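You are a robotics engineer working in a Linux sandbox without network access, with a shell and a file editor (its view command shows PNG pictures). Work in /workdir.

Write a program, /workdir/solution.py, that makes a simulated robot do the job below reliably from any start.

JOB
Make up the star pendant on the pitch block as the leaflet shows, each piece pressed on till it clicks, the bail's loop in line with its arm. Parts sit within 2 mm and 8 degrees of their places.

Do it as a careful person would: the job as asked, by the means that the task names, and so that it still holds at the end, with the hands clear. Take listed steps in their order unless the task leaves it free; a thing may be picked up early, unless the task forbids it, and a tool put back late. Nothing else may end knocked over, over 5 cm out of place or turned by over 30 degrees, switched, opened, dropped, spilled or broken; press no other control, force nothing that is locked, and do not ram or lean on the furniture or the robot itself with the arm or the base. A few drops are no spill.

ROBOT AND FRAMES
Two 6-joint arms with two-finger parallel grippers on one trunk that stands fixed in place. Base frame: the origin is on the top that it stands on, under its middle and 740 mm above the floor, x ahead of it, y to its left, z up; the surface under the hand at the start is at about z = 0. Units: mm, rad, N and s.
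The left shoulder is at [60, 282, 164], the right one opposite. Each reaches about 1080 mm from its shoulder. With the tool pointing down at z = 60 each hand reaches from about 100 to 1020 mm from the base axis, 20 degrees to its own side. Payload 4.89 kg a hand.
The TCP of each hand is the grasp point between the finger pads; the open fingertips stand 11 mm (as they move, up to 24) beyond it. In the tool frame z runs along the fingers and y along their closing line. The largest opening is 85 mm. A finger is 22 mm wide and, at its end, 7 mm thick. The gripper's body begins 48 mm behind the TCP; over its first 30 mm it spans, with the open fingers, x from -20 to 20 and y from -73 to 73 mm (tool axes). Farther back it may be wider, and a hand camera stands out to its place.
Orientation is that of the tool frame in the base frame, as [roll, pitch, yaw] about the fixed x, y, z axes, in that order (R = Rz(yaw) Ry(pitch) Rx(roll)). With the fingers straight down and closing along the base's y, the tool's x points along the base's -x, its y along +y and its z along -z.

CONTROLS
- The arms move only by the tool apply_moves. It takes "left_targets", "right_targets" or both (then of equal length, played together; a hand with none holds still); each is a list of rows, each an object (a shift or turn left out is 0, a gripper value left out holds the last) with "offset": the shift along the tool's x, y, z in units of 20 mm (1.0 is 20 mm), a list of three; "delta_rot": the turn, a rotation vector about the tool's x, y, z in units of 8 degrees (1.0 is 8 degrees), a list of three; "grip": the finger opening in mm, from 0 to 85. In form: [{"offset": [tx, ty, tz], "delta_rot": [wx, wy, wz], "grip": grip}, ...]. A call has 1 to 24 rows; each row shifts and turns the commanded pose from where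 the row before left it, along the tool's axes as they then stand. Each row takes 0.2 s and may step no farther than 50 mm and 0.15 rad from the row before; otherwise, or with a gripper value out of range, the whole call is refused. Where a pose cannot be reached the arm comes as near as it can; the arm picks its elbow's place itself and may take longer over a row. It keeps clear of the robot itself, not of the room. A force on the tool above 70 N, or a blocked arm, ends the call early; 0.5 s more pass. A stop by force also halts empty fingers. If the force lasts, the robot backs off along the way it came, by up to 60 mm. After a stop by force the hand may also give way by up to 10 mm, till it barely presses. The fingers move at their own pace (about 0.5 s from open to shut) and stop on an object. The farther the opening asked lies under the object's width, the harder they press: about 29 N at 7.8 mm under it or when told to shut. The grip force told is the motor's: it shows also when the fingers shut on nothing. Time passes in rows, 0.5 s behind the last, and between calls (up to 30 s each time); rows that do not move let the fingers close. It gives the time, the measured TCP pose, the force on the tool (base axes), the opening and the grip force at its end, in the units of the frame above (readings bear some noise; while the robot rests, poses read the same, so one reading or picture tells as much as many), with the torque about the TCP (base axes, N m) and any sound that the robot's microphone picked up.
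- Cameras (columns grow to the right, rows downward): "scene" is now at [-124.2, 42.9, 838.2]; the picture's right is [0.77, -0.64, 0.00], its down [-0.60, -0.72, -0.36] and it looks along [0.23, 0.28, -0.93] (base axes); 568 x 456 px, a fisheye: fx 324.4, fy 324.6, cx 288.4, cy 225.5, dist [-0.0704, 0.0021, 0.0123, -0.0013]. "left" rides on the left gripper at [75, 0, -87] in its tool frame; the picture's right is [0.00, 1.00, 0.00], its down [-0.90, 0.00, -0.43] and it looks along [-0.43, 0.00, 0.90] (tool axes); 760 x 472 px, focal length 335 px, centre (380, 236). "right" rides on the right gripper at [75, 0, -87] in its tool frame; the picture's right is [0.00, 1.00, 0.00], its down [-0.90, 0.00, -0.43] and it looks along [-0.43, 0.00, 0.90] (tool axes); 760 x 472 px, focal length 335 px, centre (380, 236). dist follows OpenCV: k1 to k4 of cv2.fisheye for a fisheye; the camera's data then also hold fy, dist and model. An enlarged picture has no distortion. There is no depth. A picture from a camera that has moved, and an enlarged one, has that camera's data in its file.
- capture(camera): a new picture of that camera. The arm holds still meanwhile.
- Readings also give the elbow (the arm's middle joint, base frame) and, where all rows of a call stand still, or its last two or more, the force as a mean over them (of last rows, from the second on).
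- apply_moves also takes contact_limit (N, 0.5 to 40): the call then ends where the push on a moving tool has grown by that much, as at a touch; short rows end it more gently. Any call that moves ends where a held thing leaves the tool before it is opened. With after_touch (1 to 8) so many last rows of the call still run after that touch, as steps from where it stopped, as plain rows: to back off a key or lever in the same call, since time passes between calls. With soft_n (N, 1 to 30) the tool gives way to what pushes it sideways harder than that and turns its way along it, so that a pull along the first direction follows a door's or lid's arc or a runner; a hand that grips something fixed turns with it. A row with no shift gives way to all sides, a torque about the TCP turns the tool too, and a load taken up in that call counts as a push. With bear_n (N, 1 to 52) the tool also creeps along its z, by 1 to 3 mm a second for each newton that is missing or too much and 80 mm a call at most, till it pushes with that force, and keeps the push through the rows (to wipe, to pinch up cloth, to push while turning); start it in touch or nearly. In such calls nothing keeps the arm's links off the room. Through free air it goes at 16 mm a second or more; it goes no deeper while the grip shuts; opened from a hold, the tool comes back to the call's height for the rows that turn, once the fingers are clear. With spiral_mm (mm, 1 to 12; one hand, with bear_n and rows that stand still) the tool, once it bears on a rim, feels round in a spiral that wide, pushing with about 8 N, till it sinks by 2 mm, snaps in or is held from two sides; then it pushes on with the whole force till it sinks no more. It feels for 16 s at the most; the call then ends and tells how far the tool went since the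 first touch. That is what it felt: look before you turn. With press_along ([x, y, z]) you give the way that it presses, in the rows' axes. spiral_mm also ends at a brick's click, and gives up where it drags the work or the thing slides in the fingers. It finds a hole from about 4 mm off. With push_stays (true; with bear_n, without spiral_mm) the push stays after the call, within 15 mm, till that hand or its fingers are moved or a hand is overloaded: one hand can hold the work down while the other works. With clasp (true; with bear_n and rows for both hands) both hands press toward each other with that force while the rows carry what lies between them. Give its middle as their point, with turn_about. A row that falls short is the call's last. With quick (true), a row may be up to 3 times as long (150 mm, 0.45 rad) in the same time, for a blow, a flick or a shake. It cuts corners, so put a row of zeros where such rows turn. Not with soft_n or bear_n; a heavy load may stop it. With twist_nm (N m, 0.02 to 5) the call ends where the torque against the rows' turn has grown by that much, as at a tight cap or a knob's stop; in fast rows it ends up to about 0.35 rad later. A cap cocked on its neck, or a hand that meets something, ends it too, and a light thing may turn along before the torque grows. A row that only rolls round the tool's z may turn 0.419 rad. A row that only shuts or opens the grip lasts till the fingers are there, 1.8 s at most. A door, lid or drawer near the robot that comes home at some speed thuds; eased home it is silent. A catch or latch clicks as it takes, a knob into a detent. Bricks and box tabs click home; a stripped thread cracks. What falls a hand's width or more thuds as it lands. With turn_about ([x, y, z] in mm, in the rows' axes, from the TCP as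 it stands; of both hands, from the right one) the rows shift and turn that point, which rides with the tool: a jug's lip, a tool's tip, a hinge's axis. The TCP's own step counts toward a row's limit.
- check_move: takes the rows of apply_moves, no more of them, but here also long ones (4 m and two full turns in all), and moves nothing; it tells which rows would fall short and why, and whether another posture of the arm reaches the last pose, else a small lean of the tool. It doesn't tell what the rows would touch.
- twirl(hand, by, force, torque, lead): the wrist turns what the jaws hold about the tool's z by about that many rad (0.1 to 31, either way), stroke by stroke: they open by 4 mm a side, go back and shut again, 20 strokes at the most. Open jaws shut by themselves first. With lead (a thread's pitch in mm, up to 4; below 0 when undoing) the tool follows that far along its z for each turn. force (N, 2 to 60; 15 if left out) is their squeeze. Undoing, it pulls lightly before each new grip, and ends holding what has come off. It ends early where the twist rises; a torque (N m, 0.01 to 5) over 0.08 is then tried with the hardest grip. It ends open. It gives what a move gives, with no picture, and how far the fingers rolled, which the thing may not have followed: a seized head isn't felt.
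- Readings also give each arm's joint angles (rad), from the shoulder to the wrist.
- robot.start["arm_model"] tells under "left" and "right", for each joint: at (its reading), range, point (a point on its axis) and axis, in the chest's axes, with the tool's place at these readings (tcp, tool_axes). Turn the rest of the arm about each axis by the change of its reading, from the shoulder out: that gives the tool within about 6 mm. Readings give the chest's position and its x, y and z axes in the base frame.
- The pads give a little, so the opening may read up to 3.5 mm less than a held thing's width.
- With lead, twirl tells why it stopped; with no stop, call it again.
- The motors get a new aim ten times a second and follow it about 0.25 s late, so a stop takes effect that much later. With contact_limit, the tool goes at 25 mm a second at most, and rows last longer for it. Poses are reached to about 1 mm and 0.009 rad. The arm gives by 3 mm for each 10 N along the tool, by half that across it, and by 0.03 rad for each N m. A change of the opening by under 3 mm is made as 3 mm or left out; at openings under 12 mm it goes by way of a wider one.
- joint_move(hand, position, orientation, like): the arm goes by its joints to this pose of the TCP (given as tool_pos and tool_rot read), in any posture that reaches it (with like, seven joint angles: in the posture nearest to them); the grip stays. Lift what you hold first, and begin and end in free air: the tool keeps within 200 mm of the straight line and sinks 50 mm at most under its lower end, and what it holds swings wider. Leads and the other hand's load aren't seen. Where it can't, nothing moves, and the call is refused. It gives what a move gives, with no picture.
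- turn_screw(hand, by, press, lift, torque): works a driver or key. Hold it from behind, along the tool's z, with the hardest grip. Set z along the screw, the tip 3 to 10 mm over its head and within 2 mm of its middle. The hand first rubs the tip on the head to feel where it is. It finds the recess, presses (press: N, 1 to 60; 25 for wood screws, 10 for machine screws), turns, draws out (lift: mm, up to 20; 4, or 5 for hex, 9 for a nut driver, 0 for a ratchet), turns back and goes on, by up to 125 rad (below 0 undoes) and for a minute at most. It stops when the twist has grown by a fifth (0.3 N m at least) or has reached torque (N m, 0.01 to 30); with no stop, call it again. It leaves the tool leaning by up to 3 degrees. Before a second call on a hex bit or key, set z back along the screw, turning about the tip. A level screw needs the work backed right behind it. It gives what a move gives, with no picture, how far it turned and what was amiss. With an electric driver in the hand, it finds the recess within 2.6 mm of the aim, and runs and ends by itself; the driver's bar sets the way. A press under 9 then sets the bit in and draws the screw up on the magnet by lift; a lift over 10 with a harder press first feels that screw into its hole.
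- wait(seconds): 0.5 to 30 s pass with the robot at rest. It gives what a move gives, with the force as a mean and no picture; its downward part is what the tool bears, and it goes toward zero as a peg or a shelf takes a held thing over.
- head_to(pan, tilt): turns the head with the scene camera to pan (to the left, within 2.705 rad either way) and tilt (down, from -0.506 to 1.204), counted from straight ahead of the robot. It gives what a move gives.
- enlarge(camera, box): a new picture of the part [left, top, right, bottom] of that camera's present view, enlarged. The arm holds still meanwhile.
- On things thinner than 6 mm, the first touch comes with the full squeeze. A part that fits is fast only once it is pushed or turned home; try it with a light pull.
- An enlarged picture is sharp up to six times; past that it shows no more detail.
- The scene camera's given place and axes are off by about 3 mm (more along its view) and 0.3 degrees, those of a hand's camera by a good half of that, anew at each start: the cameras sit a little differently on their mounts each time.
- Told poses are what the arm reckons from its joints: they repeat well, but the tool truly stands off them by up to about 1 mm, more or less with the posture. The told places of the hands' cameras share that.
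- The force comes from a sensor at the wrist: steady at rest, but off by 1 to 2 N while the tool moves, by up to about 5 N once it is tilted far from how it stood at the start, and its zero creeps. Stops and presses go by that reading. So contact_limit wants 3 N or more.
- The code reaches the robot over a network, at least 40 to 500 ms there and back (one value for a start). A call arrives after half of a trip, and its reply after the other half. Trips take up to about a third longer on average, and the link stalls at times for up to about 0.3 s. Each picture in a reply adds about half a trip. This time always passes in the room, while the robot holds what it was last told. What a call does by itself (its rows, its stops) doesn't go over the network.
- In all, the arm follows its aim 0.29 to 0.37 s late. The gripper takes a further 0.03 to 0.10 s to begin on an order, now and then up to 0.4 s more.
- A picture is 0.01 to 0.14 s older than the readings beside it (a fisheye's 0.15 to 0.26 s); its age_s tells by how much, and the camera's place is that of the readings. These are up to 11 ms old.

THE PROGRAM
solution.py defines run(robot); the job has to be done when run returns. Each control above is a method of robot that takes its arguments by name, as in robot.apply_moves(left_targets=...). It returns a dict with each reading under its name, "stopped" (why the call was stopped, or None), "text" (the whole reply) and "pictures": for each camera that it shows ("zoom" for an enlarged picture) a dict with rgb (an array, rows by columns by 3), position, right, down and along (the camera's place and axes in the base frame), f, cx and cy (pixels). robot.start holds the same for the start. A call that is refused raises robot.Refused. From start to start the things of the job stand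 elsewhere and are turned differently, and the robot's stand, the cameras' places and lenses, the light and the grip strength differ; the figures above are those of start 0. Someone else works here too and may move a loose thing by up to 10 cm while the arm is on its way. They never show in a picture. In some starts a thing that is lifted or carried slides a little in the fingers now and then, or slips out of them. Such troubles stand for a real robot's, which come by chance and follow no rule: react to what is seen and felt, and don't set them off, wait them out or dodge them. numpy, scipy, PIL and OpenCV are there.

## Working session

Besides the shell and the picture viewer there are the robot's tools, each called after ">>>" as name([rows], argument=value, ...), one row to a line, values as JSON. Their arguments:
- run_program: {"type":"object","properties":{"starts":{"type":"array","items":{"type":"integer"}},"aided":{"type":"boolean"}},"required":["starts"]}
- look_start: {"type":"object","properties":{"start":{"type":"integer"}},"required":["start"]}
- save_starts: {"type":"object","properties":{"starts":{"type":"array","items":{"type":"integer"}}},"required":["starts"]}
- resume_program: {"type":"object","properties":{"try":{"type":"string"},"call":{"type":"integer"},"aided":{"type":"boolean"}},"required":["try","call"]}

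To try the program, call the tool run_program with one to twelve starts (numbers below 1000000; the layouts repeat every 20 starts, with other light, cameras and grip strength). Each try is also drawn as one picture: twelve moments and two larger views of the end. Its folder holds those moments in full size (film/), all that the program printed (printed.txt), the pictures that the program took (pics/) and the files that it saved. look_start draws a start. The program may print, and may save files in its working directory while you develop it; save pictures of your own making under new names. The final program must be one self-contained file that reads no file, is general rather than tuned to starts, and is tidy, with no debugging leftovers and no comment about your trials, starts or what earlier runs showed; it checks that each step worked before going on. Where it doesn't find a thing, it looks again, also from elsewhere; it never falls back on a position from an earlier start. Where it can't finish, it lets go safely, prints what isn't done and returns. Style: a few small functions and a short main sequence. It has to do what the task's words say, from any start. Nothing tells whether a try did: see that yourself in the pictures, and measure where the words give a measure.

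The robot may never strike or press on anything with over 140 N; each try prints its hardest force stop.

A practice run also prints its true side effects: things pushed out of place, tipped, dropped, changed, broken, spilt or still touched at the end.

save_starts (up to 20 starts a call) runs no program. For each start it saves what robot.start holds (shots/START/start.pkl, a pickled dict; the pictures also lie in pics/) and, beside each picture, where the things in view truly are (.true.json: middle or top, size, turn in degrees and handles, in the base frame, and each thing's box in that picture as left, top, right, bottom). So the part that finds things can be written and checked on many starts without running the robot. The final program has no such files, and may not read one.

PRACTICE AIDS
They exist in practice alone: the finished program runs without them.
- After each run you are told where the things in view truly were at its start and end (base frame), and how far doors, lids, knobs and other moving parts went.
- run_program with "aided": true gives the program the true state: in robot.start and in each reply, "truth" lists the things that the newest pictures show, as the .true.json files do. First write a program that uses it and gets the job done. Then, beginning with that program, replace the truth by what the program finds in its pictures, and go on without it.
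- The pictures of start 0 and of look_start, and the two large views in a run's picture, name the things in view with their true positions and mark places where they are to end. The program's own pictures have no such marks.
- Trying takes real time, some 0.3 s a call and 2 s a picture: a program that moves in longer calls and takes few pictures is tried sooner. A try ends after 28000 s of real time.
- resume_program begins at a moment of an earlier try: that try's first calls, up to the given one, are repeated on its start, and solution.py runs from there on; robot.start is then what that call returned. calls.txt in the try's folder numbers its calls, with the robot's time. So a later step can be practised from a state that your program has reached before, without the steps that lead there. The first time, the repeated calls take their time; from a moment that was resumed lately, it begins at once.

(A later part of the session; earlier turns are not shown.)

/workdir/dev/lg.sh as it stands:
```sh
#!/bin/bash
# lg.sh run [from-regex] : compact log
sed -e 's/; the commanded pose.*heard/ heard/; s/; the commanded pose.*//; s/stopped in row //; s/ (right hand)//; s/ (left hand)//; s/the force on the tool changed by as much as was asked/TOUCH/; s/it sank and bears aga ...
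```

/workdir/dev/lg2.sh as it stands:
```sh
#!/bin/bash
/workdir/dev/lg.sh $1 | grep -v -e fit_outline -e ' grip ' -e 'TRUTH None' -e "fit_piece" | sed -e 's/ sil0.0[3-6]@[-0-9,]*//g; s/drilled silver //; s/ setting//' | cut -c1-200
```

View /workdir/runs/035_start253/film.png

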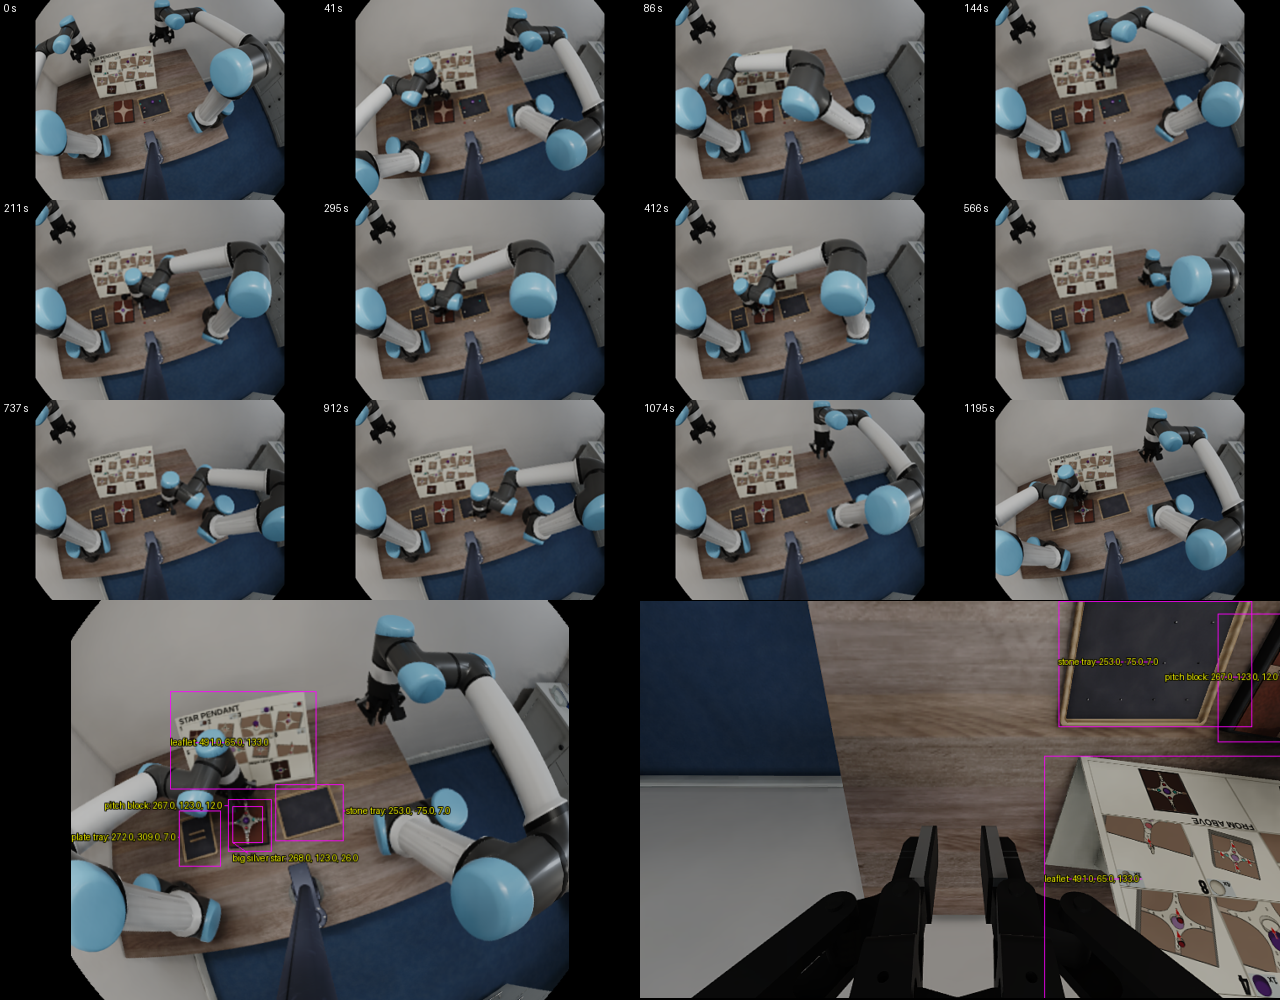

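```bash
cd /workdir/dev; for r in ../runs/034_*; do echo "$r: $(grep -h -e 'Trying' -e Stopped -e calls $r/log.txt | tr '\n' ';')"; done; for s in 232 256 247 257; do echo "---- $s"; ./lg2.sh 034_start$s | grep -B14 -A3 -e "did not click" -e "did not go into" | cut -c1-170; done
```

```text
../runs/034_start232: Trying again: the amethyst did not click;Trying again: stopped in row 24 (right hand): the held thing left the tool; the commanded pose is now the measured one;Trying again: stopped in row 14 (right hand): the held thing left the tool; the commanded pose is now the measured one;calls 927 sim 1522s real 1774s;
../runs/034_start241: calls 694 sim 1010s real 1187s;
../runs/034_start242: calls 936 sim 1272s real 1508s;
../runs/034_start244: calls 719 sim 1285s real 1388s;
../runs/034_start245: calls 718 sim 1183s real 1329s;
../runs/034_start246: Trying again: the fingers did not get the moonstone;calls 864 sim 1169s real 1441s;
../runs/034_start247: Trying again: the ball did not go into its place;calls 749 sim 1068s real 1341s;
../runs/034_start251: calls 622 sim 1060s real 1310s;
../runs/034_start253: Stopped: the ball could not be fitted;calls 763 sim 1217s real 1324s;
../runs/034_start255: Trying again: the ball stuck to a pin of the tray;Trying again: the ball stuck to a pin of the tray;Trying again: the ball stuck to a pin of the tray;calls 864 sim 1400s real 1801s;
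../runs/034_start256: Trying again: the turquoise did not go into its place;calls 967 sim 1564s real 1697s;
../runs/034_start257: Trying again: the fingers did not get the amethyst;Trying again: the fingers did not get the moonstone;Trying again: the fingers did not get the moonstone;Trying again: the fingers did not get the ball;Trying again: the ball did not go into its place;calls 1034 sim 1691s real 1897s;
---- 232
 #123 r {'bear_n': 24} pos [322.0, 153.7, 54.0] F [-2.1, -2.7, 23.4] w 20.5 
 #124 r {'bear_n': 32} pos [322.0, 153.7, 53.9] F [-1.1, -5.4, 32.3] w 20.5 
 #125 r {'bear_n': 32} pos [322.0, 153.7, 53.9] F [-0.7, -2.0, 31.3] w 20.5 
 #126 r {'bear_n': np.float64(3.6)} pos [321.9, 153.1, 54.4] F [2.3, 4.1, 3.8] w 20.5 
#128 t215 press_top right amethyst (0, 0)
 hover -> ([319.39 153.27 24.2 ], 0.22)
 #134 r {'cl': 3.5} pos [319.1, 150.2, 65.8] F [0.2, 0.0, 0.8] w 0.0 17: TOUCH 
 #135 r {'bear_n': 10} pos [318.8, 150.4, 65.4] F [-3.4, -1.7, 10.3] w 0.0 
 #136 r {'bear_n': 20} pos [318.4, 149.7, 64.5] F [-5.1, -4.4, 19.9] w 0.0 
 #137 r {'bear_n': 30} pos [318.3, 149.5, 64.4] F [-4.7, -4.9, 28.1] w 0.0 
 #138 r {'bear_n': 38} pos [318.0, 149.1, 64.4] F [-2.6, -4.0, 36.8] w 0.0 
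 #139 r {'bear_n': 45} pos [317.9, 149.0, 64.3] F [-1.6, -4.6, 43.7] w 0.0 
 #140 r {'bear_n': 45} pos [317.9, 148.2, 64.1] F [-3.0, -2.3, 45.0] w 0.0 
 #141 r {'bear_n': np.float64(3.0)} pos [316.7, 145.7, 64.1] F [1.1, 0.0, 4.7] w 0.0 
Trying again: the amethyst did not click
#146 scan [319.39 153.45 0. ] ame0.74@321,152 tur0.61@351,-26 gar0.48@219,18 sil0.40@277,340 sil0.35@304,-35 sil0.33@351,12 sil0.26@305,-24 sil0.17@207,337 sil0.13@302,33
#158 identify amethyst [321.17 152.04 23.7 ] -> (amethyst, [319.04 151.71 40.06], 66.00, 169) TRUTH ('amethyst', [320.0, 153.0, 32.0], -102.0, 169)
 choose -> None
---- 256
 #296 r {'cl': 3.5} pos [240.9, -171.4, 38.2] F [0.1, 0.7, 0.9] w 0.0 
 #297 r {'cl': 10} pos [242.4, -159.3, 39.7] F [0.0, 0.1, 0.2] w 0.0 9: TOUCH 
#302 scan [299.79 -75.86 6. ] tur0.63@359,-86 tur0.61@241,-151 sil0.33@279,-143 sil0.33@323,-103 sil0.32@329,-129 sil0.32@257,-98 sil0.20@313,113 sil0.14@252,25 sil0.11@3
#314 identify turquoise [359.34 -86.32 6. ] -> (turquoise, [361.38 -86.02 6. ], 0, 0) TRUTH ('turquoise', [362.0, -86.0, 12.0], 167.0, 0)
 choose -> ([361.38 -86.02 6. ], 180.02, 0, [ 6. 0. 26.5], 12.00)
#316 t524 pick (turquoise, [361.38 -86.02 6. ], 0, 0) ([361.38 -86.02 6. ], 180.02, 0, [ 6. 0. 26.5], 12.00)
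 #322 r {'cl': 3.5} pos [355.2, -85.5, 32.3] F [0.0, -0.1, 1.0] w 22.1 
#324 t546 press_on right turquoise (25, 0) [ 6.02 0. 26.97]
 hover -> ([316.25 120.68 24.2 ], -96.44)
 #329 r {'cl': 3.5} pos [315.5, 114.9, 59.2] F [-0.3, 0.3, 0.4] w 11.5 
 #330 r {'cl': 3.5} pos [315.3, 114.9, 54.0] F [-0.3, 0.0, 1.0] w 11.5 9: TOUCH 
 #331 r {'bear_n': 8} pos [315.4, 114.9, 53.8] F [-1.3, -1.8, 7.8] w 11.5 
 #332 r {'bear_n': np.float64(3.4)} pos [315.5, 115.0, 53.9] F [-0.4, -0.5, 3.4] w 11.5 
 #333 r {'bear_n': 10, 'spiral_mm': 3} pos [315.3, 113.4, 53.9] F [-0.5, 0.1, 1.5] w 11.5 4: SANK 
Trying again: the turquoise did not go into its place
#334 t572 set_down right [ 0. 0. 24.5] 10
 #339 r {'cl': 3.5} pos [379.2, -310.0, 29.1] F [0.0, 0.4, 0.5] w 11.5 21: TOUCH 
#346 scan [ 380. -310. 0.] tur0.61@375,-304 tur0.48@494,-487 tur0.40@475,-507 tur0.35@490,-507 sil0.33@331,-126 sil0.33@280,-140 tur0.24@454,-504 tur0.24@455,-486 tur0.22
---- 247
#392 t538 set_down right [-5.72 -0. 20.53] 4.96 -90.82 0
 #397 r {'cl': 3.5} pos [380.0, -304.5, 24.7] F [0.3, -0.4, 1.8] w 9.5 12: TOUCH 
#404 scan [ 380. -310. 0.] sil0.15@336,-125 sil0.12@379,-311
#416 identify silver [ 379.29 -311.18 0. ] -> (ball, [ 380.04 -310.38 0. ], 0, 0) TRUTH ('ball', [379.0, -311.0, 5.0], -73.0, 85)
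 choose -> ([ 380.04 -310.38 0. ], -7.71, 0, [ 2. 0. 26.1], 9.90)
#418 t567 pick (ball, [ 380.04 -310.38 0. ], 0, 0) ([ 380.04 -310.38 0. ], -7.71, 0, [ 2. 0. 26.1], 9.90)
 #423 r {'cl': 3.5} pos [383.5, -310.1, 26.0] F [-0.1, 0.5, 1.9] w 19.8 
#425 t583 press_on right ball (0, 41) [ 3.11 -0. 26.02]
 hover -> ([311.88 101.96 24.2 ], -2.68)
 #429 r {'cl': 3.5} pos [316.0, 101.3, 58.5] F [0.2, 0.1, 1.2] w 9.5 
 #430 r {'cl': 3.5} pos [315.9, 101.2, 53.2] F [0.2, -0.6, 2.2] w 9.5 12: TOUCH 
 #431 r {'bear_n': 8} pos [315.9, 101.1, 52.9] F [-0.6, -1.5, 6.8] w 9.5 
 #432 r {'bear_n': np.float64(4.2)} pos [315.9, 101.0, 52.9] F [-0.3, -0.9, 4.3] w 9.5 
 #433 r {'bear_n': 10, 'spiral_mm': 3} pos [319.7, 103.2, 48.5] F [0.7, -2.0, 3.3] w 9.5 4: SANK 
Trying again: the ball did not go into its place
#434 t612 set_down right [ 0. 0. 24.49] 10
 #439 r {'cl': 3.5} pos [380.5, -310.2, 26.2] F [0.1, -0.2, 1.5] w 9.5 
 #440 r {'cl': 3.5} pos [380.3, -310.1, 24.4] F [0.2, -0.4, 2.9] w 9.5 5: TOUCH 
---- 257
#739 scan [ 352.99 -174.99 0. ] sil0.36@291,-49 sil0.12@352,-177 sil0.11@302,-180
#751 identify silver [ 352.3 -176.66 0. ] -> (ball, [ 352.4 -175.06 0. ], 0, 0) TRUTH ('ball', [352.0, -174.0, 5.0], -8.0, 66)
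 choose -> ([ 352.4 -175.06 0. ], -89.97, 0, [ 8. 0. 26.1], 9.90)
#753 t1185 pick (ball, [ 352.4 -175.06 0. ], 0, 0) ([ 352.4 -175.06 0. ], -89.97, 0, [ 8. 0. 26.1], 9.90)
 #759 r {'cl': 3.5} pos [353.0, -183.2, 26.3] F [-0.8, 0.6, 0.9] w 14.0 
 #760 r {'cl': 3.5} pos [353.0, -183.2, 26.4] F [-0.9, 0.5, 1.0] w 14.0 
 #761 r {'cl': 3.5} pos [352.9, -183.2, 25.6] F [-0.8, 0.3, 1.4] w 14.0 
#763 t1211 press_on right ball (-41, 0) [ 8.14 -0. 25.6 ]
 hover -> ([317.69 84.61 24.2 ], -89.37)
 #767 r {'cl': 3.5} pos [318.2, 77.1, 58.3] F [-0.3, 0.3, 1.1] w 9.6 
 #768 r {'cl': 3.5} pos [318.5, 77.3, 53.6] F [-0.6, 0.3, 1.8] w 9.6 10: TOUCH 
 #769 r {'bear_n': 8} pos [318.5, 77.3, 53.6] F [-1.5, -0.8, 6.5] w 9.6 
 #770 r {'bear_n': np.float64(4.1)} pos [318.5, 77.4, 53.6] F [-0.9, -0.2, 4.0] w 9.6 
 #771 r {'bear_n': 10, 'spiral_mm': 3} pos [315.0, 81.4, 48.4] F [-0.5, 0.8, 2.5] w 9.6 4: SANK 
Trying again: the ball did not go into its place
#772 t1231 set_down right [ 0. 0. 24.49] 10
 #777 r {'cl': 3.5} pos [379.9, -310.5, 27.1] F [-0.5, 1.0, 1.7] w 9.6 
 #778 r {'cl': 3.5} pos [380.2, -310.6, 25.1] F [-1.2, 0.6, 2.2] w 9.6 6: TOUCH 
```

```bash
cd /workdir/dev; ./lg2.sh 034_start232 | sed -n '/=== .*amethyst/,/=== .*garnet/p' | cut -c1-190 | head -90
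```

```text
=== #87 t145 amethyst (0, 0)
#92 scan [310.82 -67.37 6. ] ame0.89@208,-206 tur0.57@351,-25 tur0.54@281,-103 sil0.46@311,-55 gar0.42@218,19 gar0.42@219,-56 sil0.35@304,-36 sil0.33@319,-148 sil0.31@248,-94 sil0.26@351,11 
#104 identify amethyst [ 208.3 -205.62 0. ] -> (amethyst, [ 211.35 -202.32 0. ], 0, 0) TRUTH ('amethyst', [211.0, -204.0, 9.0], -79.0, 169)
 choose -> ([ 211.35 -202.32 0. ], 23.08, 0, [ 2. 0. 32.02], 20.60)
#106 t168 pick (amethyst, [ 211.35 -202.32 0. ], 0, 0) ([ 211.35 -202.32 0. ], 23.08, 0, [ 2. 0. 32.02], 20.60)
 #111 r {'cl': 3.5} pos [213.4, -201.2, 31.7] F [0.4, 0.0, 0.4] w 30.4 
#113 t186 press_on right amethyst (0, 0) [ 2.12 -0. 31.61]
 hover -> ([319.39 153.45 24.2 ], 0.11)
 #117 r {'cl': 3.5} pos [320.3, 153.6, 65.2] F [-0.2, 0.2, 0.6] w 20.5 
 #118 r {'cl': 3.5} pos [321.4, 154.0, 55.8] F [1.9, 0.3, 0.4] w 20.5 
 #119 r {'bear_n': 8} pos [321.9, 153.7, 54.2] F [0.3, -1.5, 7.7] w 20.5 
 #120 r {'bear_n': np.float64(3.6)} pos [321.9, 153.7, 54.2] F [0.8, 0.0, 3.0] w 20.5 
 #121 r {'bear_n': 8} pos [322.0, 153.8, 54.2] F [-0.3, -1.3, 7.3] w 20.5 
 #122 r {'bear_n': 16} pos [322.0, 153.7, 54.1] F [-1.5, -2.9, 14.7] w 20.5 
 #123 r {'bear_n': 24} pos [322.0, 153.7, 54.0] F [-2.1, -2.7, 23.4] w 20.5 
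 #124 r {'bear_n': 32} pos [322.0, 153.7, 53.9] F [-1.1, -5.4, 32.3] w 20.5 
 #125 r {'bear_n': 32} pos [322.0, 153.7, 53.9] F [-0.7, -2.0, 31.3] w 20.5 
 #126 r {'bear_n': np.float64(3.6)} pos [321.9, 153.1, 54.4] F [2.3, 4.1, 3.8] w 20.5 
#128 t215 press_top right amethyst (0, 0)
 hover -> ([319.39 153.27 24.2 ], 0.22)
 #134 r {'cl': 3.5} pos [319.1, 150.2, 65.8] F [0.2, 0.0, 0.8] w 0.0 17: TOUCH 
 #135 r {'bear_n': 10} pos [318.8, 150.4, 65.4] F [-3.4, -1.7, 10.3] w 0.0 
 #136 r {'bear_n': 20} pos [318.4, 149.7, 64.5] F [-5.1, -4.4, 19.9] w 0.0 
 #137 r {'bear_n': 30} pos [318.3, 149.5, 64.4] F [-4.7, -4.9, 28.1] w 0.0 
 #138 r {'bear_n': 38} pos [318.0, 149.1, 64.4] F [-2.6, -4.0, 36.8] w 0.0 
 #139 r {'bear_n': 45} pos [317.9, 149.0, 64.3] F [-1.6, -4.6, 43.7] w 0.0 
 #140 r {'bear_n': 45} pos [317.9, 148.2, 64.1] F [-3.0, -2.3, 45.0] w 0.0 
 #141 r {'bear_n': np.float64(3.0)} pos [316.7, 145.7, 64.1] F [1.1, 0.0, 4.7] w 0.0 
Trying again: the amethyst did not click
#146 scan [319.39 153.45 0. ] ame0.74@321,152 tur0.61@351,-26 gar0.48@219,18 sil0.40@277,340 sil0.35@304,-35 sil0.33@351,12 sil0.26@305,-24 sil0.17@207,337 sil0.13@302,338 sil0.09@378,151 si
#158 identify amethyst [321.17 152.04 23.7 ] -> (amethyst, [319.04 151.71 40.06], 66.00, 169) TRUTH ('amethyst', [320.0, 153.0, 32.0], -102.0, 169)
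 choose -> None
 choose -> ([319.33 152.42 36.13], 60.58, 0, [ 0. 0. 19.48], 20.74)
#160 t256 pick (amethyst, [319.04 151.71 40.06], 66.00, 169) ([319.33 152.42 36.13], 60.58, 0, [ 0. 0. 19.48], 20.74)
 #165 r {'cl': 3.5} pos [319.5, 153.6, 54.7] F [-0.2, 0.0, 0.2] w 24.7 
#167 t276 carry_aside (amethyst, [319.04 151.71 40.06], 66.00, 169) ([319.33 152.42 36.13], 60.58, 0, [ 1.09 -0. 18.67], 20.74)
#167 t276 set_down right [ 1.09 -0. 18.67] 12.43 -65.00 0
 #172 r {'cl': 3.5} pos [379.9, -310.8, 31.4] F [-0.4, 0.0, 0.2] w 21.3 12: TOUCH 
#179 scan [ 380. -310. 0.] sil0.29@319,-149 sil0.23@384,-311 sil0.11@392,-188
#192 identify amethyst [ 380. -310. 0.] -> (amethyst, [ 379.01 -309.74 16.36], 325.50, 169) TRUTH ('amethyst', [380.0, -311.0, 8.0], 132.0, 169)
 choose -> ([ 380.01 -310.43 10.18], 143.08, -22, [-3.3 0. 21.32], 20.60)
#194 t318 pick (amethyst, [ 379.01 -309.74 16.36], 325.50, 169) ([ 380.01 -310.43 10.18], 143.08, -22, [-3.3 0. 21.32], 20.60)
 #200 r {'cl': 3.5} pos [388.8, -317.4, 29.5] F [-0.6, -0.1, 0.4] w 30.4 
 #201 r {'cl': 3.5} pos [388.9, -317.6, 28.5] F [-0.2, 0.5, 0.6] w 30.4 
#203 t344 stand_up (amethyst, [ 379.01 -309.74 16.36], 325.50, 169) ([ 380.01 -310.43 10.18], 143.08, -22, [-3.34 0. 20.97], 20.60)
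#203 t344 set_down right [-3.34 0. 20.97] 11.08
 #205 r pos [374.9, -357.1, 80.4] F [0.1, 0.4, 0.3] w 0.0 24: the held thing left the tool 
Trying again: 24: the held thing left the tool
#209 scan [ 380. -370. 0.] ame0.89@373,-356 tur0.17@295,-489 tur0.16@292,-497 tur0.13@321,-505 tur0.12@280,-545 sil0.12@392,-188
#221 identify amethyst [ 372.5 -356.21 0. ] -> None TRUTH ('amethyst', [373.0, -356.0, 9.0], -62.0, 180)
#236 scan [309.99 -70.68 6. ] tur0.57@351,-25 tur0.55@282,-103 sil0.46@312,-54 gar0.44@218,19 sil0.41@317,114 gar0.40@220,-56 sil0.37@304,-36 sil0.34@319,-148 sil0.31@248,-94 sil0.24@350,11 
#239 scan [ 369.97 -270.64 6. ] ame0.90@372,-358 tur0.60@281,-101 sil0.30@319,-149 sil0.11@392,-188
#242 scan [309.97 129.36 6. ] tur0.60@351,-26 gar0.48@220,-57 gar0.46@219,17 sil0.45@312,-55 sil0.35@304,-35 sil0.33@350,12 sil0.33@298,327 sil0.14@441,52 sil0.09@378,150 sil0.08@317,154 sil
#245 scan [ 199.97 -100.64 6. ] tur0.62@282,-102 sil0.50@314,93 sil0.47@311,-54 gar0.46@219,19 gar0.39@220,-55 sil0.33@303,-35 sil0.33@324,-34 sil0.28@247,-94 sil0.21@317,-147 sil0.15@323,-1
#248 scan [ 419.97 -130.64 6. ] tur0.50@351,-24 sil0.45@311,-54 sil0.31@320,-149 sil0.20@351,11 sil0.19@308,-30 sil0.11@392,-188
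#251 scan [199.97 99.36 6. ] tur0.67@281,-103 gar0.47@220,-55 sil0.47@311,-54 gar0.42@219,19 sil0.38@303,-34 sil0.27@247,-92 sil0.13@327,37 sil0.12@321,31
#254 scan [309.97 -70.64 6. ] tur0.69@282,-104 tur0.65@352,-25 gar0.49@220,-56 sil0.49@312,-54 sil0.41@304,-34 sil0.40@319,-147 sil0.34@351,12 sil0.34@248,-93 sil0.28@392,-187
#257 scan [ 369.97 -270.64 6. ] ame0.93@374,-359 sil0.15@392,-187
#269 identify amethyst [ 373.56 -359.25 0. ] -> (amethyst, [ 372.86 -356.4 16.35], 0, 180) TRUTH ('amethyst', [373.0, -356.0, 9.0], -62.0, 180)
 choose -> ([ 372.86 -356.4 10.05], 150.66, -22, [-3.3 0. 21.32], 20.60)
#271 t432 pick (amethyst, [ 372.86 -356.4 16.35], 0, 180) ([ 372.86 -356.4 10.05], 150.66, -22, [-3.3 0. 21.32], 20.60)
 #276 r {'cl': 3.5} pos [382.6, -362.0, 28.3] F [0.1, 0.5, 0.5] w 30.0 
#278 t450 stand_up (amethyst, [ 372.86 -356.4 16.35], 0, 180) ([ 372.86 -356.4 10.05], 150.66, -22, [-3.58 -0. 21.05], 20.60)
#278 t450 set_down right [-3.58 -0. 21.05] 10.30
 #280 r pos [362.0, -324.9, 77.5] F [0.2, -0.7, 0.0] w 0.0 14: the held thing left the tool 
Trying again: 14: the held thing left the tool
#284 scan [ 360. -270. 0.] ame0.85@360,-342 tur0.57@281,-102 sil0.31@319,-149 sil0.27@249,-95 sil0.10@392,-188
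#299 scan [309.97 -70.64 6. ] tur0.56@351,-25 tur0.56@282,-102 sil0.46@312,-54 gar0.42@218,19 gar0.41@220,-56 sil0.36@304,-35 sil0.35@319,-148 sil0.34@317,114 sil0.34@317,107 sil0.30@248,-94
#302 scan [ 370. -270.21 6. ] ame0.85@360,-343 tur0.59@281,-102 sil0.30@319,-149 sil0.10@391,-189
#314 identify amethyst [ 359.93 -342.79 0. ] -> (amethyst, [ 358.09 -347.81 10.3 ], 69.00, 90) TRUTH ('amethyst', [361.0, -340.0, 10.0], 160.0, 90)
 choose -> ([ 359.52 -344.07 10.3 ], -111.00, 0, [-9.7 0. 19.32], 20.60)
#316 t499 pick (amethyst, [ 358.09 -347.81 10.3 ], 69.00, 90) ([ 359.52 -344.07 10.3 ], -111.00, 0, [-9.7 0. 19.32], 20.60)
 #322 r {'cl': 3.5} pos [363.6, -335.0, 29.6] F [0.0, 0.0, 0.4] w 30.0 
#324 t522 stand_up (amethyst, [ 358.09 -347.81 10.3 ], 69.00, 90) ([ 359.52 -344.07 10.3 ], -111.00, 0, [-10.03 -0. 19.15], 20.60)
#324 t522 set_down right [-10.03 -0. 19.15] 7.26
 #329 r {'cl': 3.5} pos [406.9, -402.3, 23.6] F [0.4, 0.4, 0.9] w 20.5 16: TOUCH 
#336 scan [ 400. -390. 0.] ame0.71@402,-392 tur0.15@308,-501 tur0.12@306,-517 tur0.10@293,-557
#348 identify amethyst [ 402.36 -391.9 0. ] -> (amethyst, [ 400.76 -391.5 0. ], 0, 0) TRUTH ('amethyst', [401.0, -391.0, 9.0], 141.0, 0)
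 choose -> ([ 400.76 -391.5 0. ], -59.35, 0, [ 2. 0. 32.02], 20.60)
#350 t558 pick (amethyst, [ 400.76 -391.5 0. ], 0, 0) ([ 400.76 -391.5 0. ], -59.35, 0, [ 2. 0. 32.02], 20.60)
 #355 r {'cl': 3.5} pos [401.5, -392.8, 31.8] F [0.2, 0.4, 0.6] w 29.3 
#357 t575 press_on right amethyst (0, 0) [ 1.44 -0. 31.8 ]
 hover -> ([319.28 153.7 24.2 ], -0.24)
 #361 r {'cl': 3.5} pos [321.2, 153.6, 65.3] F [-0.2, 0.5, 0.5] w 20.5 
 #362 r {'cl': 3.5} pos [321.2, 153.4, 56.5] F [1.0, 0.4, 3.2] w 20.5 
 #363 r {'bear_n': 8} pos [321.3, 153.7, 56.4] F [0.0, -0.1, 7.4] w 20.5 
 #364 r {'bear_n': np.float64(3.5)} pos [321.3, 153.8, 56.5] F [-0.1, 0.3, 3.7] w 20.5 
 #365 r {'bear_n': 8} pos [321.4, 153.9, 56.4] F [-0.4, -1.1, 7.6] w 20.5 
 #366 r {'bear_n': 16} pos [321.4, 153.8, 56.3] F [-1.2, -0.2, 14.8] w 20.5 
 #367 r {'bear_n': 24} pos [321.8, 153.6, 55.6] F [-2.9, -2.6, 23.7] w 20.5 heard: snap
```

```bash
cd /workdir/dev; rm -rf src_v6; cp -r src src_v6; cat src/[a-y]_*.py > ../solution.py; python -m py_compile ../solution.py; python -m pyflakes ../solution.py 2>&1 | head; grep -n -e "log(" -e "open(" -e truth ../solution.py | head; wc ../solution.py; awk 'length > 140' ../solution.py | wc -l; cp ../solution.py final_v6.py
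```

```text
python3.13: No module named pyflakes
292:    field, strength = edge_field(cv2.GaussianBlur(np.log(rgb + 20), (0, 0), 0.8))
445:    image = np.log(view.rgb + 15)
507:    image = np.log(view.rgb + 15).mean(-1)
 1257  7696 60338 ../solution.py
1
```

>>> run_program(starts=[300,301,302,303,304,305,306,307,308,309,310,311])

```text
start 300: the program ran to its end; ended at 1371 s after 899 calls; force stops 0; side effects: none; picture: runs/036_start300/film.png
truly, at the start (base frame, mm): pitch block middle [312.0, 142.0, 12.0], turned -87.0 degrees; big silver star middle [303.0, 343.0, 17.0], turned -91.0 degrees; leaflet middle [535.0, 171.0, 133.0], turned -89.0 degrees
truly, at the end (base frame, mm): pitch block middle [312.0, 142.0, 12.0], turned -87.0 degrees; big silver star middle [313.0, 142.0, 26.0], turned -87.0 degrees; amethyst middle [314.0, 142.0, 32.0], turned 46.0 degrees; garnet setting middle [289.0, 140.0, 30.0], turned 25.0 degrees; garnet setting middle [339.0, 143.0, 30.0], turned 81.0 degrees; turquoise setting middle [315.0, 117.0, 30.0], turned 20.0 degrees; turquoise setting middle [312.0, 167.0, 30.0], turned -43.0 degrees; moonstone setting middle [273.0, 139.0, 30.0], turned 113.0 degrees; drilled silver ball middle [258.0, 139.0, 28.0], turned -136.0 degrees; drilled silver ball middle [311.0, 183.0, 28.0], turned 114.0 degrees; drilled silver ball middle [316.0, 101.0, 28.0], turned -111.0 degrees; drilled silver ball middle [355.0, 144.0, 28.0], turned -62.0 degrees; bail middle [369.0, 145.0, 34.0], turned -87.0 degrees; stone tray middle [303.0, -75.0, 7.0], turned -90.0 degrees; leaflet middle [535.0, 171.0, 133.0], turned -89.0 degrees
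Trying again: the ball did not click
Trying again: the ball did not go into its place
The pendant is made up.

start 301: the program ran to its end; ended at 1304 s after 793 calls; force stops 0; side effects: none; picture: runs/036_start301/film.png
truly, at the start (base frame, mm): pitch block middle [303.0, 115.0, 12.0], turned -83.0 degrees; big silver star middle [300.0, 307.0, 17.0], turned -90.0 degrees; leaflet middle [543.0, 162.0, 133.0], turned -78.0 degrees; plate tray middle [301.0, 307.0, 7.0], turned -90.0 degrees
truly, at the end (base frame, mm): pitch block middle [303.0, 115.0, 12.0], turned -83.0 degrees; big silver star middle [304.0, 116.0, 26.0], turned -84.0 degrees; amethyst middle [305.0, 116.0, 32.0], turned 147.0 degrees; garnet setting middle [330.0, 118.0, 30.0], turned 73.0 degrees; garnet setting middle [281.0, 113.0, 30.0], turned -67.0 degrees; turquoise setting middle [308.0, 91.0, 30.0], turned 42.0 degrees; turquoise setting middle [303.0, 140.0, 30.0], turned -16.0 degrees; moonstone setting middle [265.0, 111.0, 30.0], turned 125.0 degrees; drilled silver ball middle [346.0, 120.0, 28.0], turned 101.0 degrees; drilled silver ball middle [250.0, 109.0, 28.0], turned -179.0 degrees; drilled silver ball middle [301.0, 156.0, 28.0], turned 73.0 degrees; drilled silver ball middle [310.0, 75.0, 28.0], turned 164.0 degrees; bail middle [360.0, 122.0, 34.0], turned -83.0 degrees; stone tray middle [303.0, -75.0, 7.0], turned -90.0 degrees; leaflet middle [543.0, 162.0, 133.0], turned -78.0 degrees
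Trying again: stopped in row 20 (right hand): the held thing left the tool; the commanded pose is now the measured one
The pendant is made up.

start 302: the program ran to its end; ended at 929 s after 609 calls; force stops 0; side effects: none; picture: runs/036_start302/film.png
truly, at the start (base frame, mm): pitch block middle [318.0, 119.0, 12.0], turned -94.0 degrees; big silver star middle [314.0, 310.0, 17.0], turned -71.0 degrees; leaflet middle [544.0, 101.0, 133.0], turned -93.0 degrees; stone tray middle [303.0, -95.0, 7.0], turned -78.0 degrees; plate tray middle [315.0, 310.0, 7.0], turned -71.0 degrees
truly, at the end (base frame, mm): pitch block middle [318.0, 119.0, 12.0], turned -94.0 degrees; big silver star middle [319.0, 119.0, 26.0], turned -94.0 degrees; amethyst middle [320.0, 119.0, 32.0], turned 165.0 degrees; garnet setting middle [345.0, 117.0, 30.0], turned -124.0 degrees; garnet setting middle [295.0, 120.0, 30.0], turned 36.0 degrees; turquoise setting middle [322.0, 144.0, 30.0], turned 172.0 degrees; turquoise setting middle [319.0, 94.0, 30.0], turned -138.0 degrees; moonstone setting middle [280.0, 122.0, 30.0], turned 109.0 degrees; drilled silver ball middle [318.0, 78.0, 28.0], turned 128.0 degrees; drilled silver ball middle [361.0, 116.0, 28.0], turned 66.0 degrees; drilled silver ball middle [323.0, 160.0, 28.0], turned 3.0 degrees; drilled silver ball middle [265.0, 122.0, 28.0], turned -90.0 degrees; bail middle [376.0, 115.0, 34.0], turned -94.0 degrees; stone tray middle [303.0, -95.0, 7.0], turned -78.0 degrees
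The pendant is made up.

start 303: the program ran to its end; ended at 1040 s after 678 calls; force stops 0; side effects: none; picture: runs/036_start303/film.png
truly, at the start (base frame, mm): pitch block middle [298.0, 38.0, 12.0], turned -95.0 degrees; big silver star middle [307.0, 196.0, 17.0], turned -90.0 degrees; turquoise setting middle [395.0, -222.0, 6.0], turned -22.0 degrees; turquoise setting middle [380.0, -276.0, 6.0], turned -135.0 degrees; leaflet middle [538.0, 89.0, 133.0], turned -81.0 degrees; plate tray middle [308.0, 196.0, 7.0], turned -90.0 degrees
truly, at the end (base frame, mm): pitch block middle [299.0, 37.0, 12.0], turned -96.0 degrees; big silver star middle [300.0, 37.0, 26.0], turned -96.0 degrees; amethyst middle [301.0, 37.0, 32.0], turned -72.0 degrees; garnet setting middle [326.0, 34.0, 30.0], turned 61.0 degrees; garnet setting middle [276.0, 39.0, 30.0], turned 63.0 degrees; turquoise setting middle [303.0, 62.0, 30.0], turned 61.0 degrees; turquoise setting middle [298.0, 12.0, 30.0], turned -176.0 degrees; moonstone setting middle [260.0, 41.0, 30.0], turned 107.0 degrees; drilled silver ball middle [305.0, 78.0, 28.0], turned -28.0 degrees; drilled silver ball middle [341.0, 33.0, 28.0], turned 61.0 degrees; drilled silver ball middle [297.0, -4.0, 28.0], turned 158.0 degrees; drilled silver ball middle [245.0, 42.0, 28.0], turned 105.0 degrees; bail middle [356.0, 31.0, 34.0], turned -95.0 degrees; stone tray middle [303.0, -175.0, 7.0], turned -90.0 degrees
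The pendant is made up.

start 304: the program ran to its end; ended at 1031 s after 736 calls; force stops 1, the hardest at 70 N; side effects: none; picture: runs/036_start304/film.png
truly, at the start (base frame, mm): pitch block middle [323.0, 144.0, 12.0], turned -91.0 degrees; big silver star middle [293.0, 354.0, 17.0], turned -106.0 degrees; leaflet middle [548.0, 199.0, 133.0], turned -96.0 degrees; stone tray middle [303.0, -75.0, 7.0], turned -90.0 degrees
truly, at the end (base frame, mm): pitch block middle [323.0, 144.0, 12.0], turned -90.0 degrees; big silver star middle [324.0, 144.0, 26.0], turned -90.0 degrees; amethyst middle [325.0, 144.0, 32.0], turned 69.0 degrees; garnet setting middle [300.0, 144.0, 30.0], turned -168.0 degrees; garnet setting middle [350.0, 144.0, 30.0], turned -42.0 degrees; turquoise setting middle [326.0, 169.0, 30.0], turned 100.0 degrees; turquoise setting middle [325.0, 119.0, 30.0], turned -25.0 degrees; moonstone setting middle [284.0, 145.0, 30.0], turned 144.0 degrees; drilled silver ball middle [325.0, 103.0, 28.0], turned -158.0 degrees; drilled silver ball middle [326.0, 185.0, 28.0], turned -84.0 degrees; drilled silver ball middle [269.0, 145.0, 28.0], turned 65.0 degrees; drilled silver ball middle [366.0, 144.0, 28.0], turned 131.0 degrees; bail middle [381.0, 144.0, 34.0], turned -91.0 degrees; stone tray middle [303.0, -75.0, 7.0], turned -90.0 degrees; leaflet middle [548.0, 199.0, 133.0], turned -96.0 degrees
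Trying again: the fingers did not get the bail
Trying again: the fingers did not get the bail
The pendant is made up.

start 305: the program ran to its end; ended at 1118 s after 790 calls; force stops 0; side effects: none; picture: runs/036_start305/film.png
truly, at the start (base frame, mm): pitch block middle [199.0, 135.0, 12.0], turned -93.0 degrees; big silver star middle [208.0, 320.0, 17.0], turned -89.0 degrees; leaflet middle [433.0, 84.0, 133.0], turned -83.0 degrees; plate tray middle [209.0, 320.0, 7.0], turned -89.0 degrees; stone tray middle [203.0, -75.0, 7.0], turned -90.0 degrees
truly, at the end (base frame, mm): pitch block middle [199.0, 136.0, 12.0], turned -93.0 degrees; big silver star middle [200.0, 136.0, 26.0], turned -93.0 degrees; amethyst middle [201.0, 136.0, 32.0], turned -121.0 degrees; garnet setting middle [226.0, 134.0, 30.0], turned -145.0 degrees; garnet setting middle [176.0, 137.0, 30.0], turned 119.0 degrees; turquoise setting middle [200.0, 111.0, 30.0], turned -81.0 degrees; turquoise setting middle [202.0, 160.0, 30.0], turned 128.0 degrees; moonstone setting middle [160.0, 137.0, 30.0], turned 118.0 degrees; drilled silver ball middle [199.0, 95.0, 28.0], turned 99.0 degrees; drilled silver ball middle [242.0, 134.0, 28.0], turned 97.0 degrees; drilled silver ball middle [203.0, 176.0, 28.0], turned 174.0 degrees; drilled silver ball middle [145.0, 138.0, 28.0], turned -5.0 degrees; bail middle [257.0, 133.0, 34.0], turned -92.0 degrees; stone tray middle [203.0, -75.0, 7.0], turned -90.0 degrees
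Trying again: stopped in row 24 (right hand): the held thing left the tool; the commanded pose is now the measured one
The pendant is made up.

start 306: the program ran to its end; ended at 1100 s after 770 calls; force stops 0; side effects: none; picture: runs/036_start306/film.png
truly, at the start (base frame, mm): pitch block middle [303.0, 110.0, 12.0], turned -94.0 degrees; big silver star middle [337.0, 357.0, 17.0], turned -81.0 degrees; amethyst middle [249.0, -133.0, 15.0], turned 150.0 degrees; leaflet middle [549.0, 153.0, 133.0], turned -89.0 degrees; plate tray middle [338.0, 357.0, 7.0], turned -81.0 degrees
truly, at the end (base frame, mm): pitch block middle [303.0, 110.0, 12.0], turned -94.0 degrees; big silver star middle [305.0, 109.0, 26.0], turned -94.0 degrees; amethyst middle [306.0, 109.0, 32.0], turned 142.0 degrees; garnet setting middle [330.0, 108.0, 30.0], turned -31.0 degrees; garnet setting middle [281.0, 111.0, 30.0], turned 51.0 degrees; turquoise setting middle [307.0, 134.0, 30.0], turned -57.0 degrees; turquoise setting middle [304.0, 84.0, 30.0], turned 105.0 degrees; moonstone setting middle [265.0, 113.0, 30.0], turned 117.0 degrees; drilled silver ball middle [302.0, 69.0, 28.0], turned -32.0 degrees; drilled silver ball middle [346.0, 106.0, 28.0], turned -30.0 degrees; drilled silver ball middle [309.0, 150.0, 28.0], turned -76.0 degrees; drilled silver ball middle [250.0, 114.0, 28.0], turned 151.0 degrees; bail middle [361.0, 105.0, 34.0], turned -94.0 degrees; stone tray middle [303.0, -75.0, 7.0], turned -90.0 degrees; leaflet middle [549.0, 153.0, 133.0], turned -89.0 degrees
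Trying again: the fingers did not get the turquoise
The pendant is made up.

start 307: the program ran to its end; ended at 1593 s after 988 calls; force stops 0; side effects: none; picture: runs/036_start307/film.png
truly, at the start (base frame, mm): pitch block middle [269.0, 104.0, 12.0], turned -93.0 degrees; big silver star middle [262.0, 272.0, 17.0], turned -84.0 degrees; drilled silver ball middle [376.0, -20.0, 5.0], turned 11.0 degrees; leaflet middle [491.0, 36.0, 133.0], turned -97.0 degrees; stone tray middle [253.0, -125.0, 7.0], turned -90.0 degrees
truly, at the end (base frame, mm): pitch block middle [269.0, 103.0, 12.0], turned -92.0 degrees; big silver star middle [270.0, 103.0, 26.0], turned -92.0 degrees; amethyst middle [271.0, 103.0, 32.0], turned 178.0 degrees; garnet setting middle [296.0, 102.0, 30.0], turned -179.0 degrees; garnet setting middle [246.0, 104.0, 30.0], turned 102.0 degrees; turquoise setting middle [270.0, 78.0, 30.0], turned 142.0 degrees; turquoise setting middle [272.0, 128.0, 30.0], turned -38.0 degrees; moonstone setting middle [230.0, 105.0, 30.0], turned 140.0 degrees; drilled silver ball middle [269.0, 62.0, 28.0], turned -42.0 degrees; drilled silver ball middle [312.0, 101.0, 28.0], turned -131.0 degrees; drilled silver ball middle [215.0, 105.0, 28.0], turned -116.0 degrees; drilled silver ball middle [272.0, 144.0, 28.0], turned -28.0 degrees; bail middle [326.0, 101.0, 34.0], turned -92.0 degrees; stone tray middle [253.0, -125.0, 7.0], turned -90.0 degrees; leaflet middle [491.0, 36.0, 133.0], turned -97.0 degrees
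Trying again: the ball did not go into its place
Trying again: the ball did not go into its place
Trying again: the ball did not go into its place
Trying again: stopped in row 6 (right hand): the held thing left the tool; the commanded pose is now the measured one
Trying again: the ball did not go into its place
The pendant is made up.

start 308: the program ran to its end; ended at 1286 s after 854 calls; force stops 0; side effects: none; picture: runs/036_start308/film.png
truly, at the start (base frame, mm): pitch block middle [304.0, 142.0, 12.0], turned -101.0 degrees; big silver star middle [329.0, 326.0, 17.0], turned -94.0 degrees; leaflet middle [546.0, 26.0, 133.0], turned -86.0 degrees; plate tray middle [330.0, 326.0, 7.0], turned -94.0 degrees
truly, at the end (base frame, mm): pitch block middle [305.0, 143.0, 12.0], turned -101.0 degrees; big silver star middle [306.0, 143.0, 26.0], turned -101.0 degrees; amethyst middle [307.0, 142.0, 32.0], turned 153.0 degrees; garnet setting middle [331.0, 138.0, 30.0], turned 149.0 degrees; garnet setting middle [282.0, 147.0, 30.0], turned 49.0 degrees; turquoise setting middle [302.0, 118.0, 30.0], turned -10.0 degrees; turquoise setting middle [311.0, 167.0, 30.0], turned 64.0 degrees; moonstone setting middle [266.0, 150.0, 30.0], turned 97.0 degrees; drilled silver ball middle [299.0, 102.0, 28.0], turned -125.0 degrees; drilled silver ball middle [347.0, 135.0, 28.0], turned -141.0 degrees; drilled silver ball middle [252.0, 153.0, 28.0], turned 130.0 degrees; drilled silver ball middle [314.0, 183.0, 28.0], turned -169.0 degrees; bail middle [361.0, 132.0, 34.0], turned -100.0 degrees; stone tray middle [303.0, -75.0, 7.0], turned -90.0 degrees; leaflet middle [546.0, 26.0, 133.0], turned -86.0 degrees
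The pendant is made up.

start 309: the program ran to its end; ended at 1193 s after 697 calls; force stops 0; side effects: none; picture: runs/036_start309/film.png
truly, at the start (base frame, mm): pitch block middle [303.0, 151.0, 12.0], turned -93.0 degrees; big silver star middle [298.0, 344.0, 17.0], turned -113.0 degrees; leaflet middle [534.0, 56.0, 133.0], turned -94.0 degrees
truly, at the end (base frame, mm): pitch block middle [303.0, 151.0, 12.0], turned -93.0 degrees; big silver star middle [304.0, 151.0, 26.0], turned -93.0 degrees; amethyst middle [305.0, 151.0, 32.0], turned -19.0 degrees; garnet setting middle [330.0, 150.0, 30.0], turned -161.0 degrees; garnet setting middle [280.0, 152.0, 30.0], turned -137.0 degrees; turquoise setting middle [306.0, 176.0, 30.0], turned -77.0 degrees; turquoise setting middle [304.0, 126.0, 30.0], turned 86.0 degrees; moonstone setting middle [264.0, 153.0, 30.0], turned 99.0 degrees; drilled silver ball middle [303.0, 110.0, 28.0], turned -19.0 degrees; drilled silver ball middle [249.0, 154.0, 28.0], turned 61.0 degrees; drilled silver ball middle [307.0, 192.0, 28.0], turned 85.0 degrees; drilled silver ball middle [346.0, 149.0, 28.0], turned -131.0 degrees; bail middle [361.0, 148.0, 34.0], turned 87.0 degrees; stone tray middle [309.0, -83.0, 7.0], turned -90.0 degrees
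Trying again: the fingers did not get the bail
The pendant is made up.

start 310: the program ran to its end; ended at 1159 s after 815 calls; force stops 0; side effects: none; picture: runs/036_start310/film.png
truly, at the start (base frame, mm): pitch block middle [307.0, 138.0, 12.0], turned -81.0 degrees; big silver star middle [293.0, 342.0, 17.0], turned -106.0 degrees; leaflet middle [544.0, 82.0, 133.0], turned -98.0 degrees; stone tray middle [303.0, -75.0, 7.0], turned -90.0 degrees; plate tray middle [294.0, 342.0, 7.0], turned -106.0 degrees
truly, at the end (base frame, mm): pitch block middle [307.0, 137.0, 12.0], turned -81.0 degrees; big silver star middle [308.0, 137.0, 26.0], turned -81.0 degrees; amethyst middle [309.0, 138.0, 32.0], turned -97.0 degrees; garnet setting middle [284.0, 134.0, 30.0], turned 47.0 degrees; garnet setting middle [334.0, 142.0, 30.0], turned -116.0 degrees; turquoise setting middle [313.0, 113.0, 30.0], turned -31.0 degrees; turquoise setting middle [305.0, 162.0, 30.0], turned -35.0 degrees; moonstone setting middle [269.0, 131.0, 30.0], turned 148.0 degrees; drilled silver ball middle [350.0, 144.0, 28.0], turned 79.0 degrees; drilled silver ball middle [316.0, 97.0, 28.0], turned 143.0 degrees; drilled silver ball middle [302.0, 178.0, 28.0], turned -55.0 degrees; drilled silver ball middle [254.0, 128.0, 28.0], turned -101.0 degrees; bail middle [364.0, 147.0, 34.0], turned -80.0 degrees; stone tray middle [303.0, -75.0, 7.0], turned -90.0 degrees
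The pendant is made up.

start 311: the program ran to its end; ended at 1102 s after 712 calls; force stops 0; side effects: none; picture: runs/036_start311/film.png
truly, at the start (base frame, mm): pitch block middle [317.0, 149.0, 12.0], turned -89.0 degrees; big silver star middle [311.0, 305.0, 17.0], turned -87.0 degrees; amethyst middle [361.0, -138.0, 15.0], turned 159.0 degrees; drilled silver ball middle [385.0, -14.0, 4.0], turned -99.0 degrees; leaflet middle [533.0, 156.0, 133.0], turned -95.0 degrees; plate tray middle [312.0, 305.0, 7.0], turned -87.0 degrees; stone tray middle [303.0, -75.0, 7.0], turned -90.0 degrees
truly, at the end (base frame, mm): pitch block middle [317.0, 150.0, 12.0], turned -88.0 degrees; big silver star middle [318.0, 149.0, 26.0], turned -88.0 degrees; amethyst middle [319.0, 150.0, 32.0], turned -21.0 degrees; garnet setting middle [344.0, 150.0, 30.0], turned -67.0 degrees; garnet setting middle [294.0, 149.0, 30.0], turned 161.0 degrees; turquoise setting middle [318.0, 175.0, 30.0], turned 92.0 degrees; turquoise setting middle [320.0, 125.0, 30.0], turned 162.0 degrees; moonstone setting middle [278.0, 148.0, 30.0], turned 113.0 degrees; drilled silver ball middle [360.0, 151.0, 28.0], turned -156.0 degrees; drilled silver ball middle [320.0, 109.0, 28.0], turned -23.0 degrees; drilled silver ball middle [318.0, 191.0, 28.0], turned -21.0 degrees; drilled silver ball middle [263.0, 148.0, 28.0], turned 158.0 degrees; bail middle [375.0, 151.0, 34.0], turned -89.0 degrees; stone tray middle [303.0, -75.0, 7.0], turned -90.0 degrees; leaflet middle [533.0, 156.0, 133.0], turned -95.0 degrees
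The pendant is made up.
```

View /workdir/runs/036_start309/film.png

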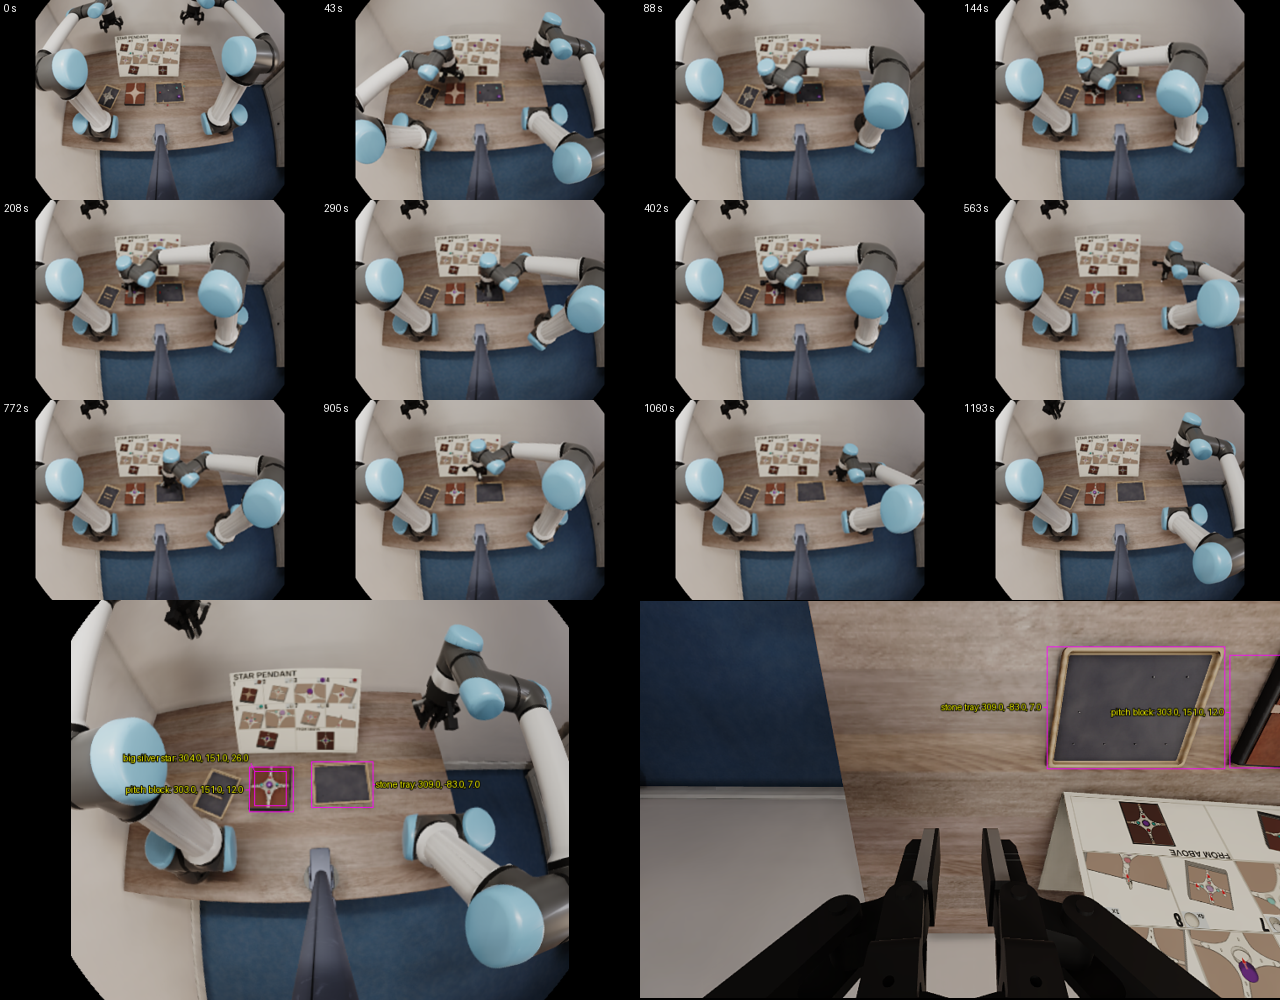

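```bash
cd /workdir/runs; ls 036_start309 036_start309/film; ls 036_start309/pics | wc -l; ls 036_start309/pics | tail -8; grep -n -i -e "force" 036_start304/calls.txt | head; tail -5 036_start304/calls.txt
```

```text
036_start309:
calls.txt
film
film.png
pics
printed.txt
solution.py

036_start309/film:
00_0s.png
01_43s.png
02_88s.png
03_144s.png
04_208s.png
05_290s.png
06_402s.png
07_563s.png
08_772s.png
09_905s.png
10_1060s.png
11_1193s.png
208
700_zoom.json
700_zoom.png
731_zoom.json
731_zoom.png
747_zoom.json
747_zoom.png
750_zoom.json
750_zoom.png
732 1025.2 s apply_moves
733 1025.3 s enlarge
734 1026.8 s apply_moves
735 1026.9 s check_move
736 1031.4 s apply_moves
```

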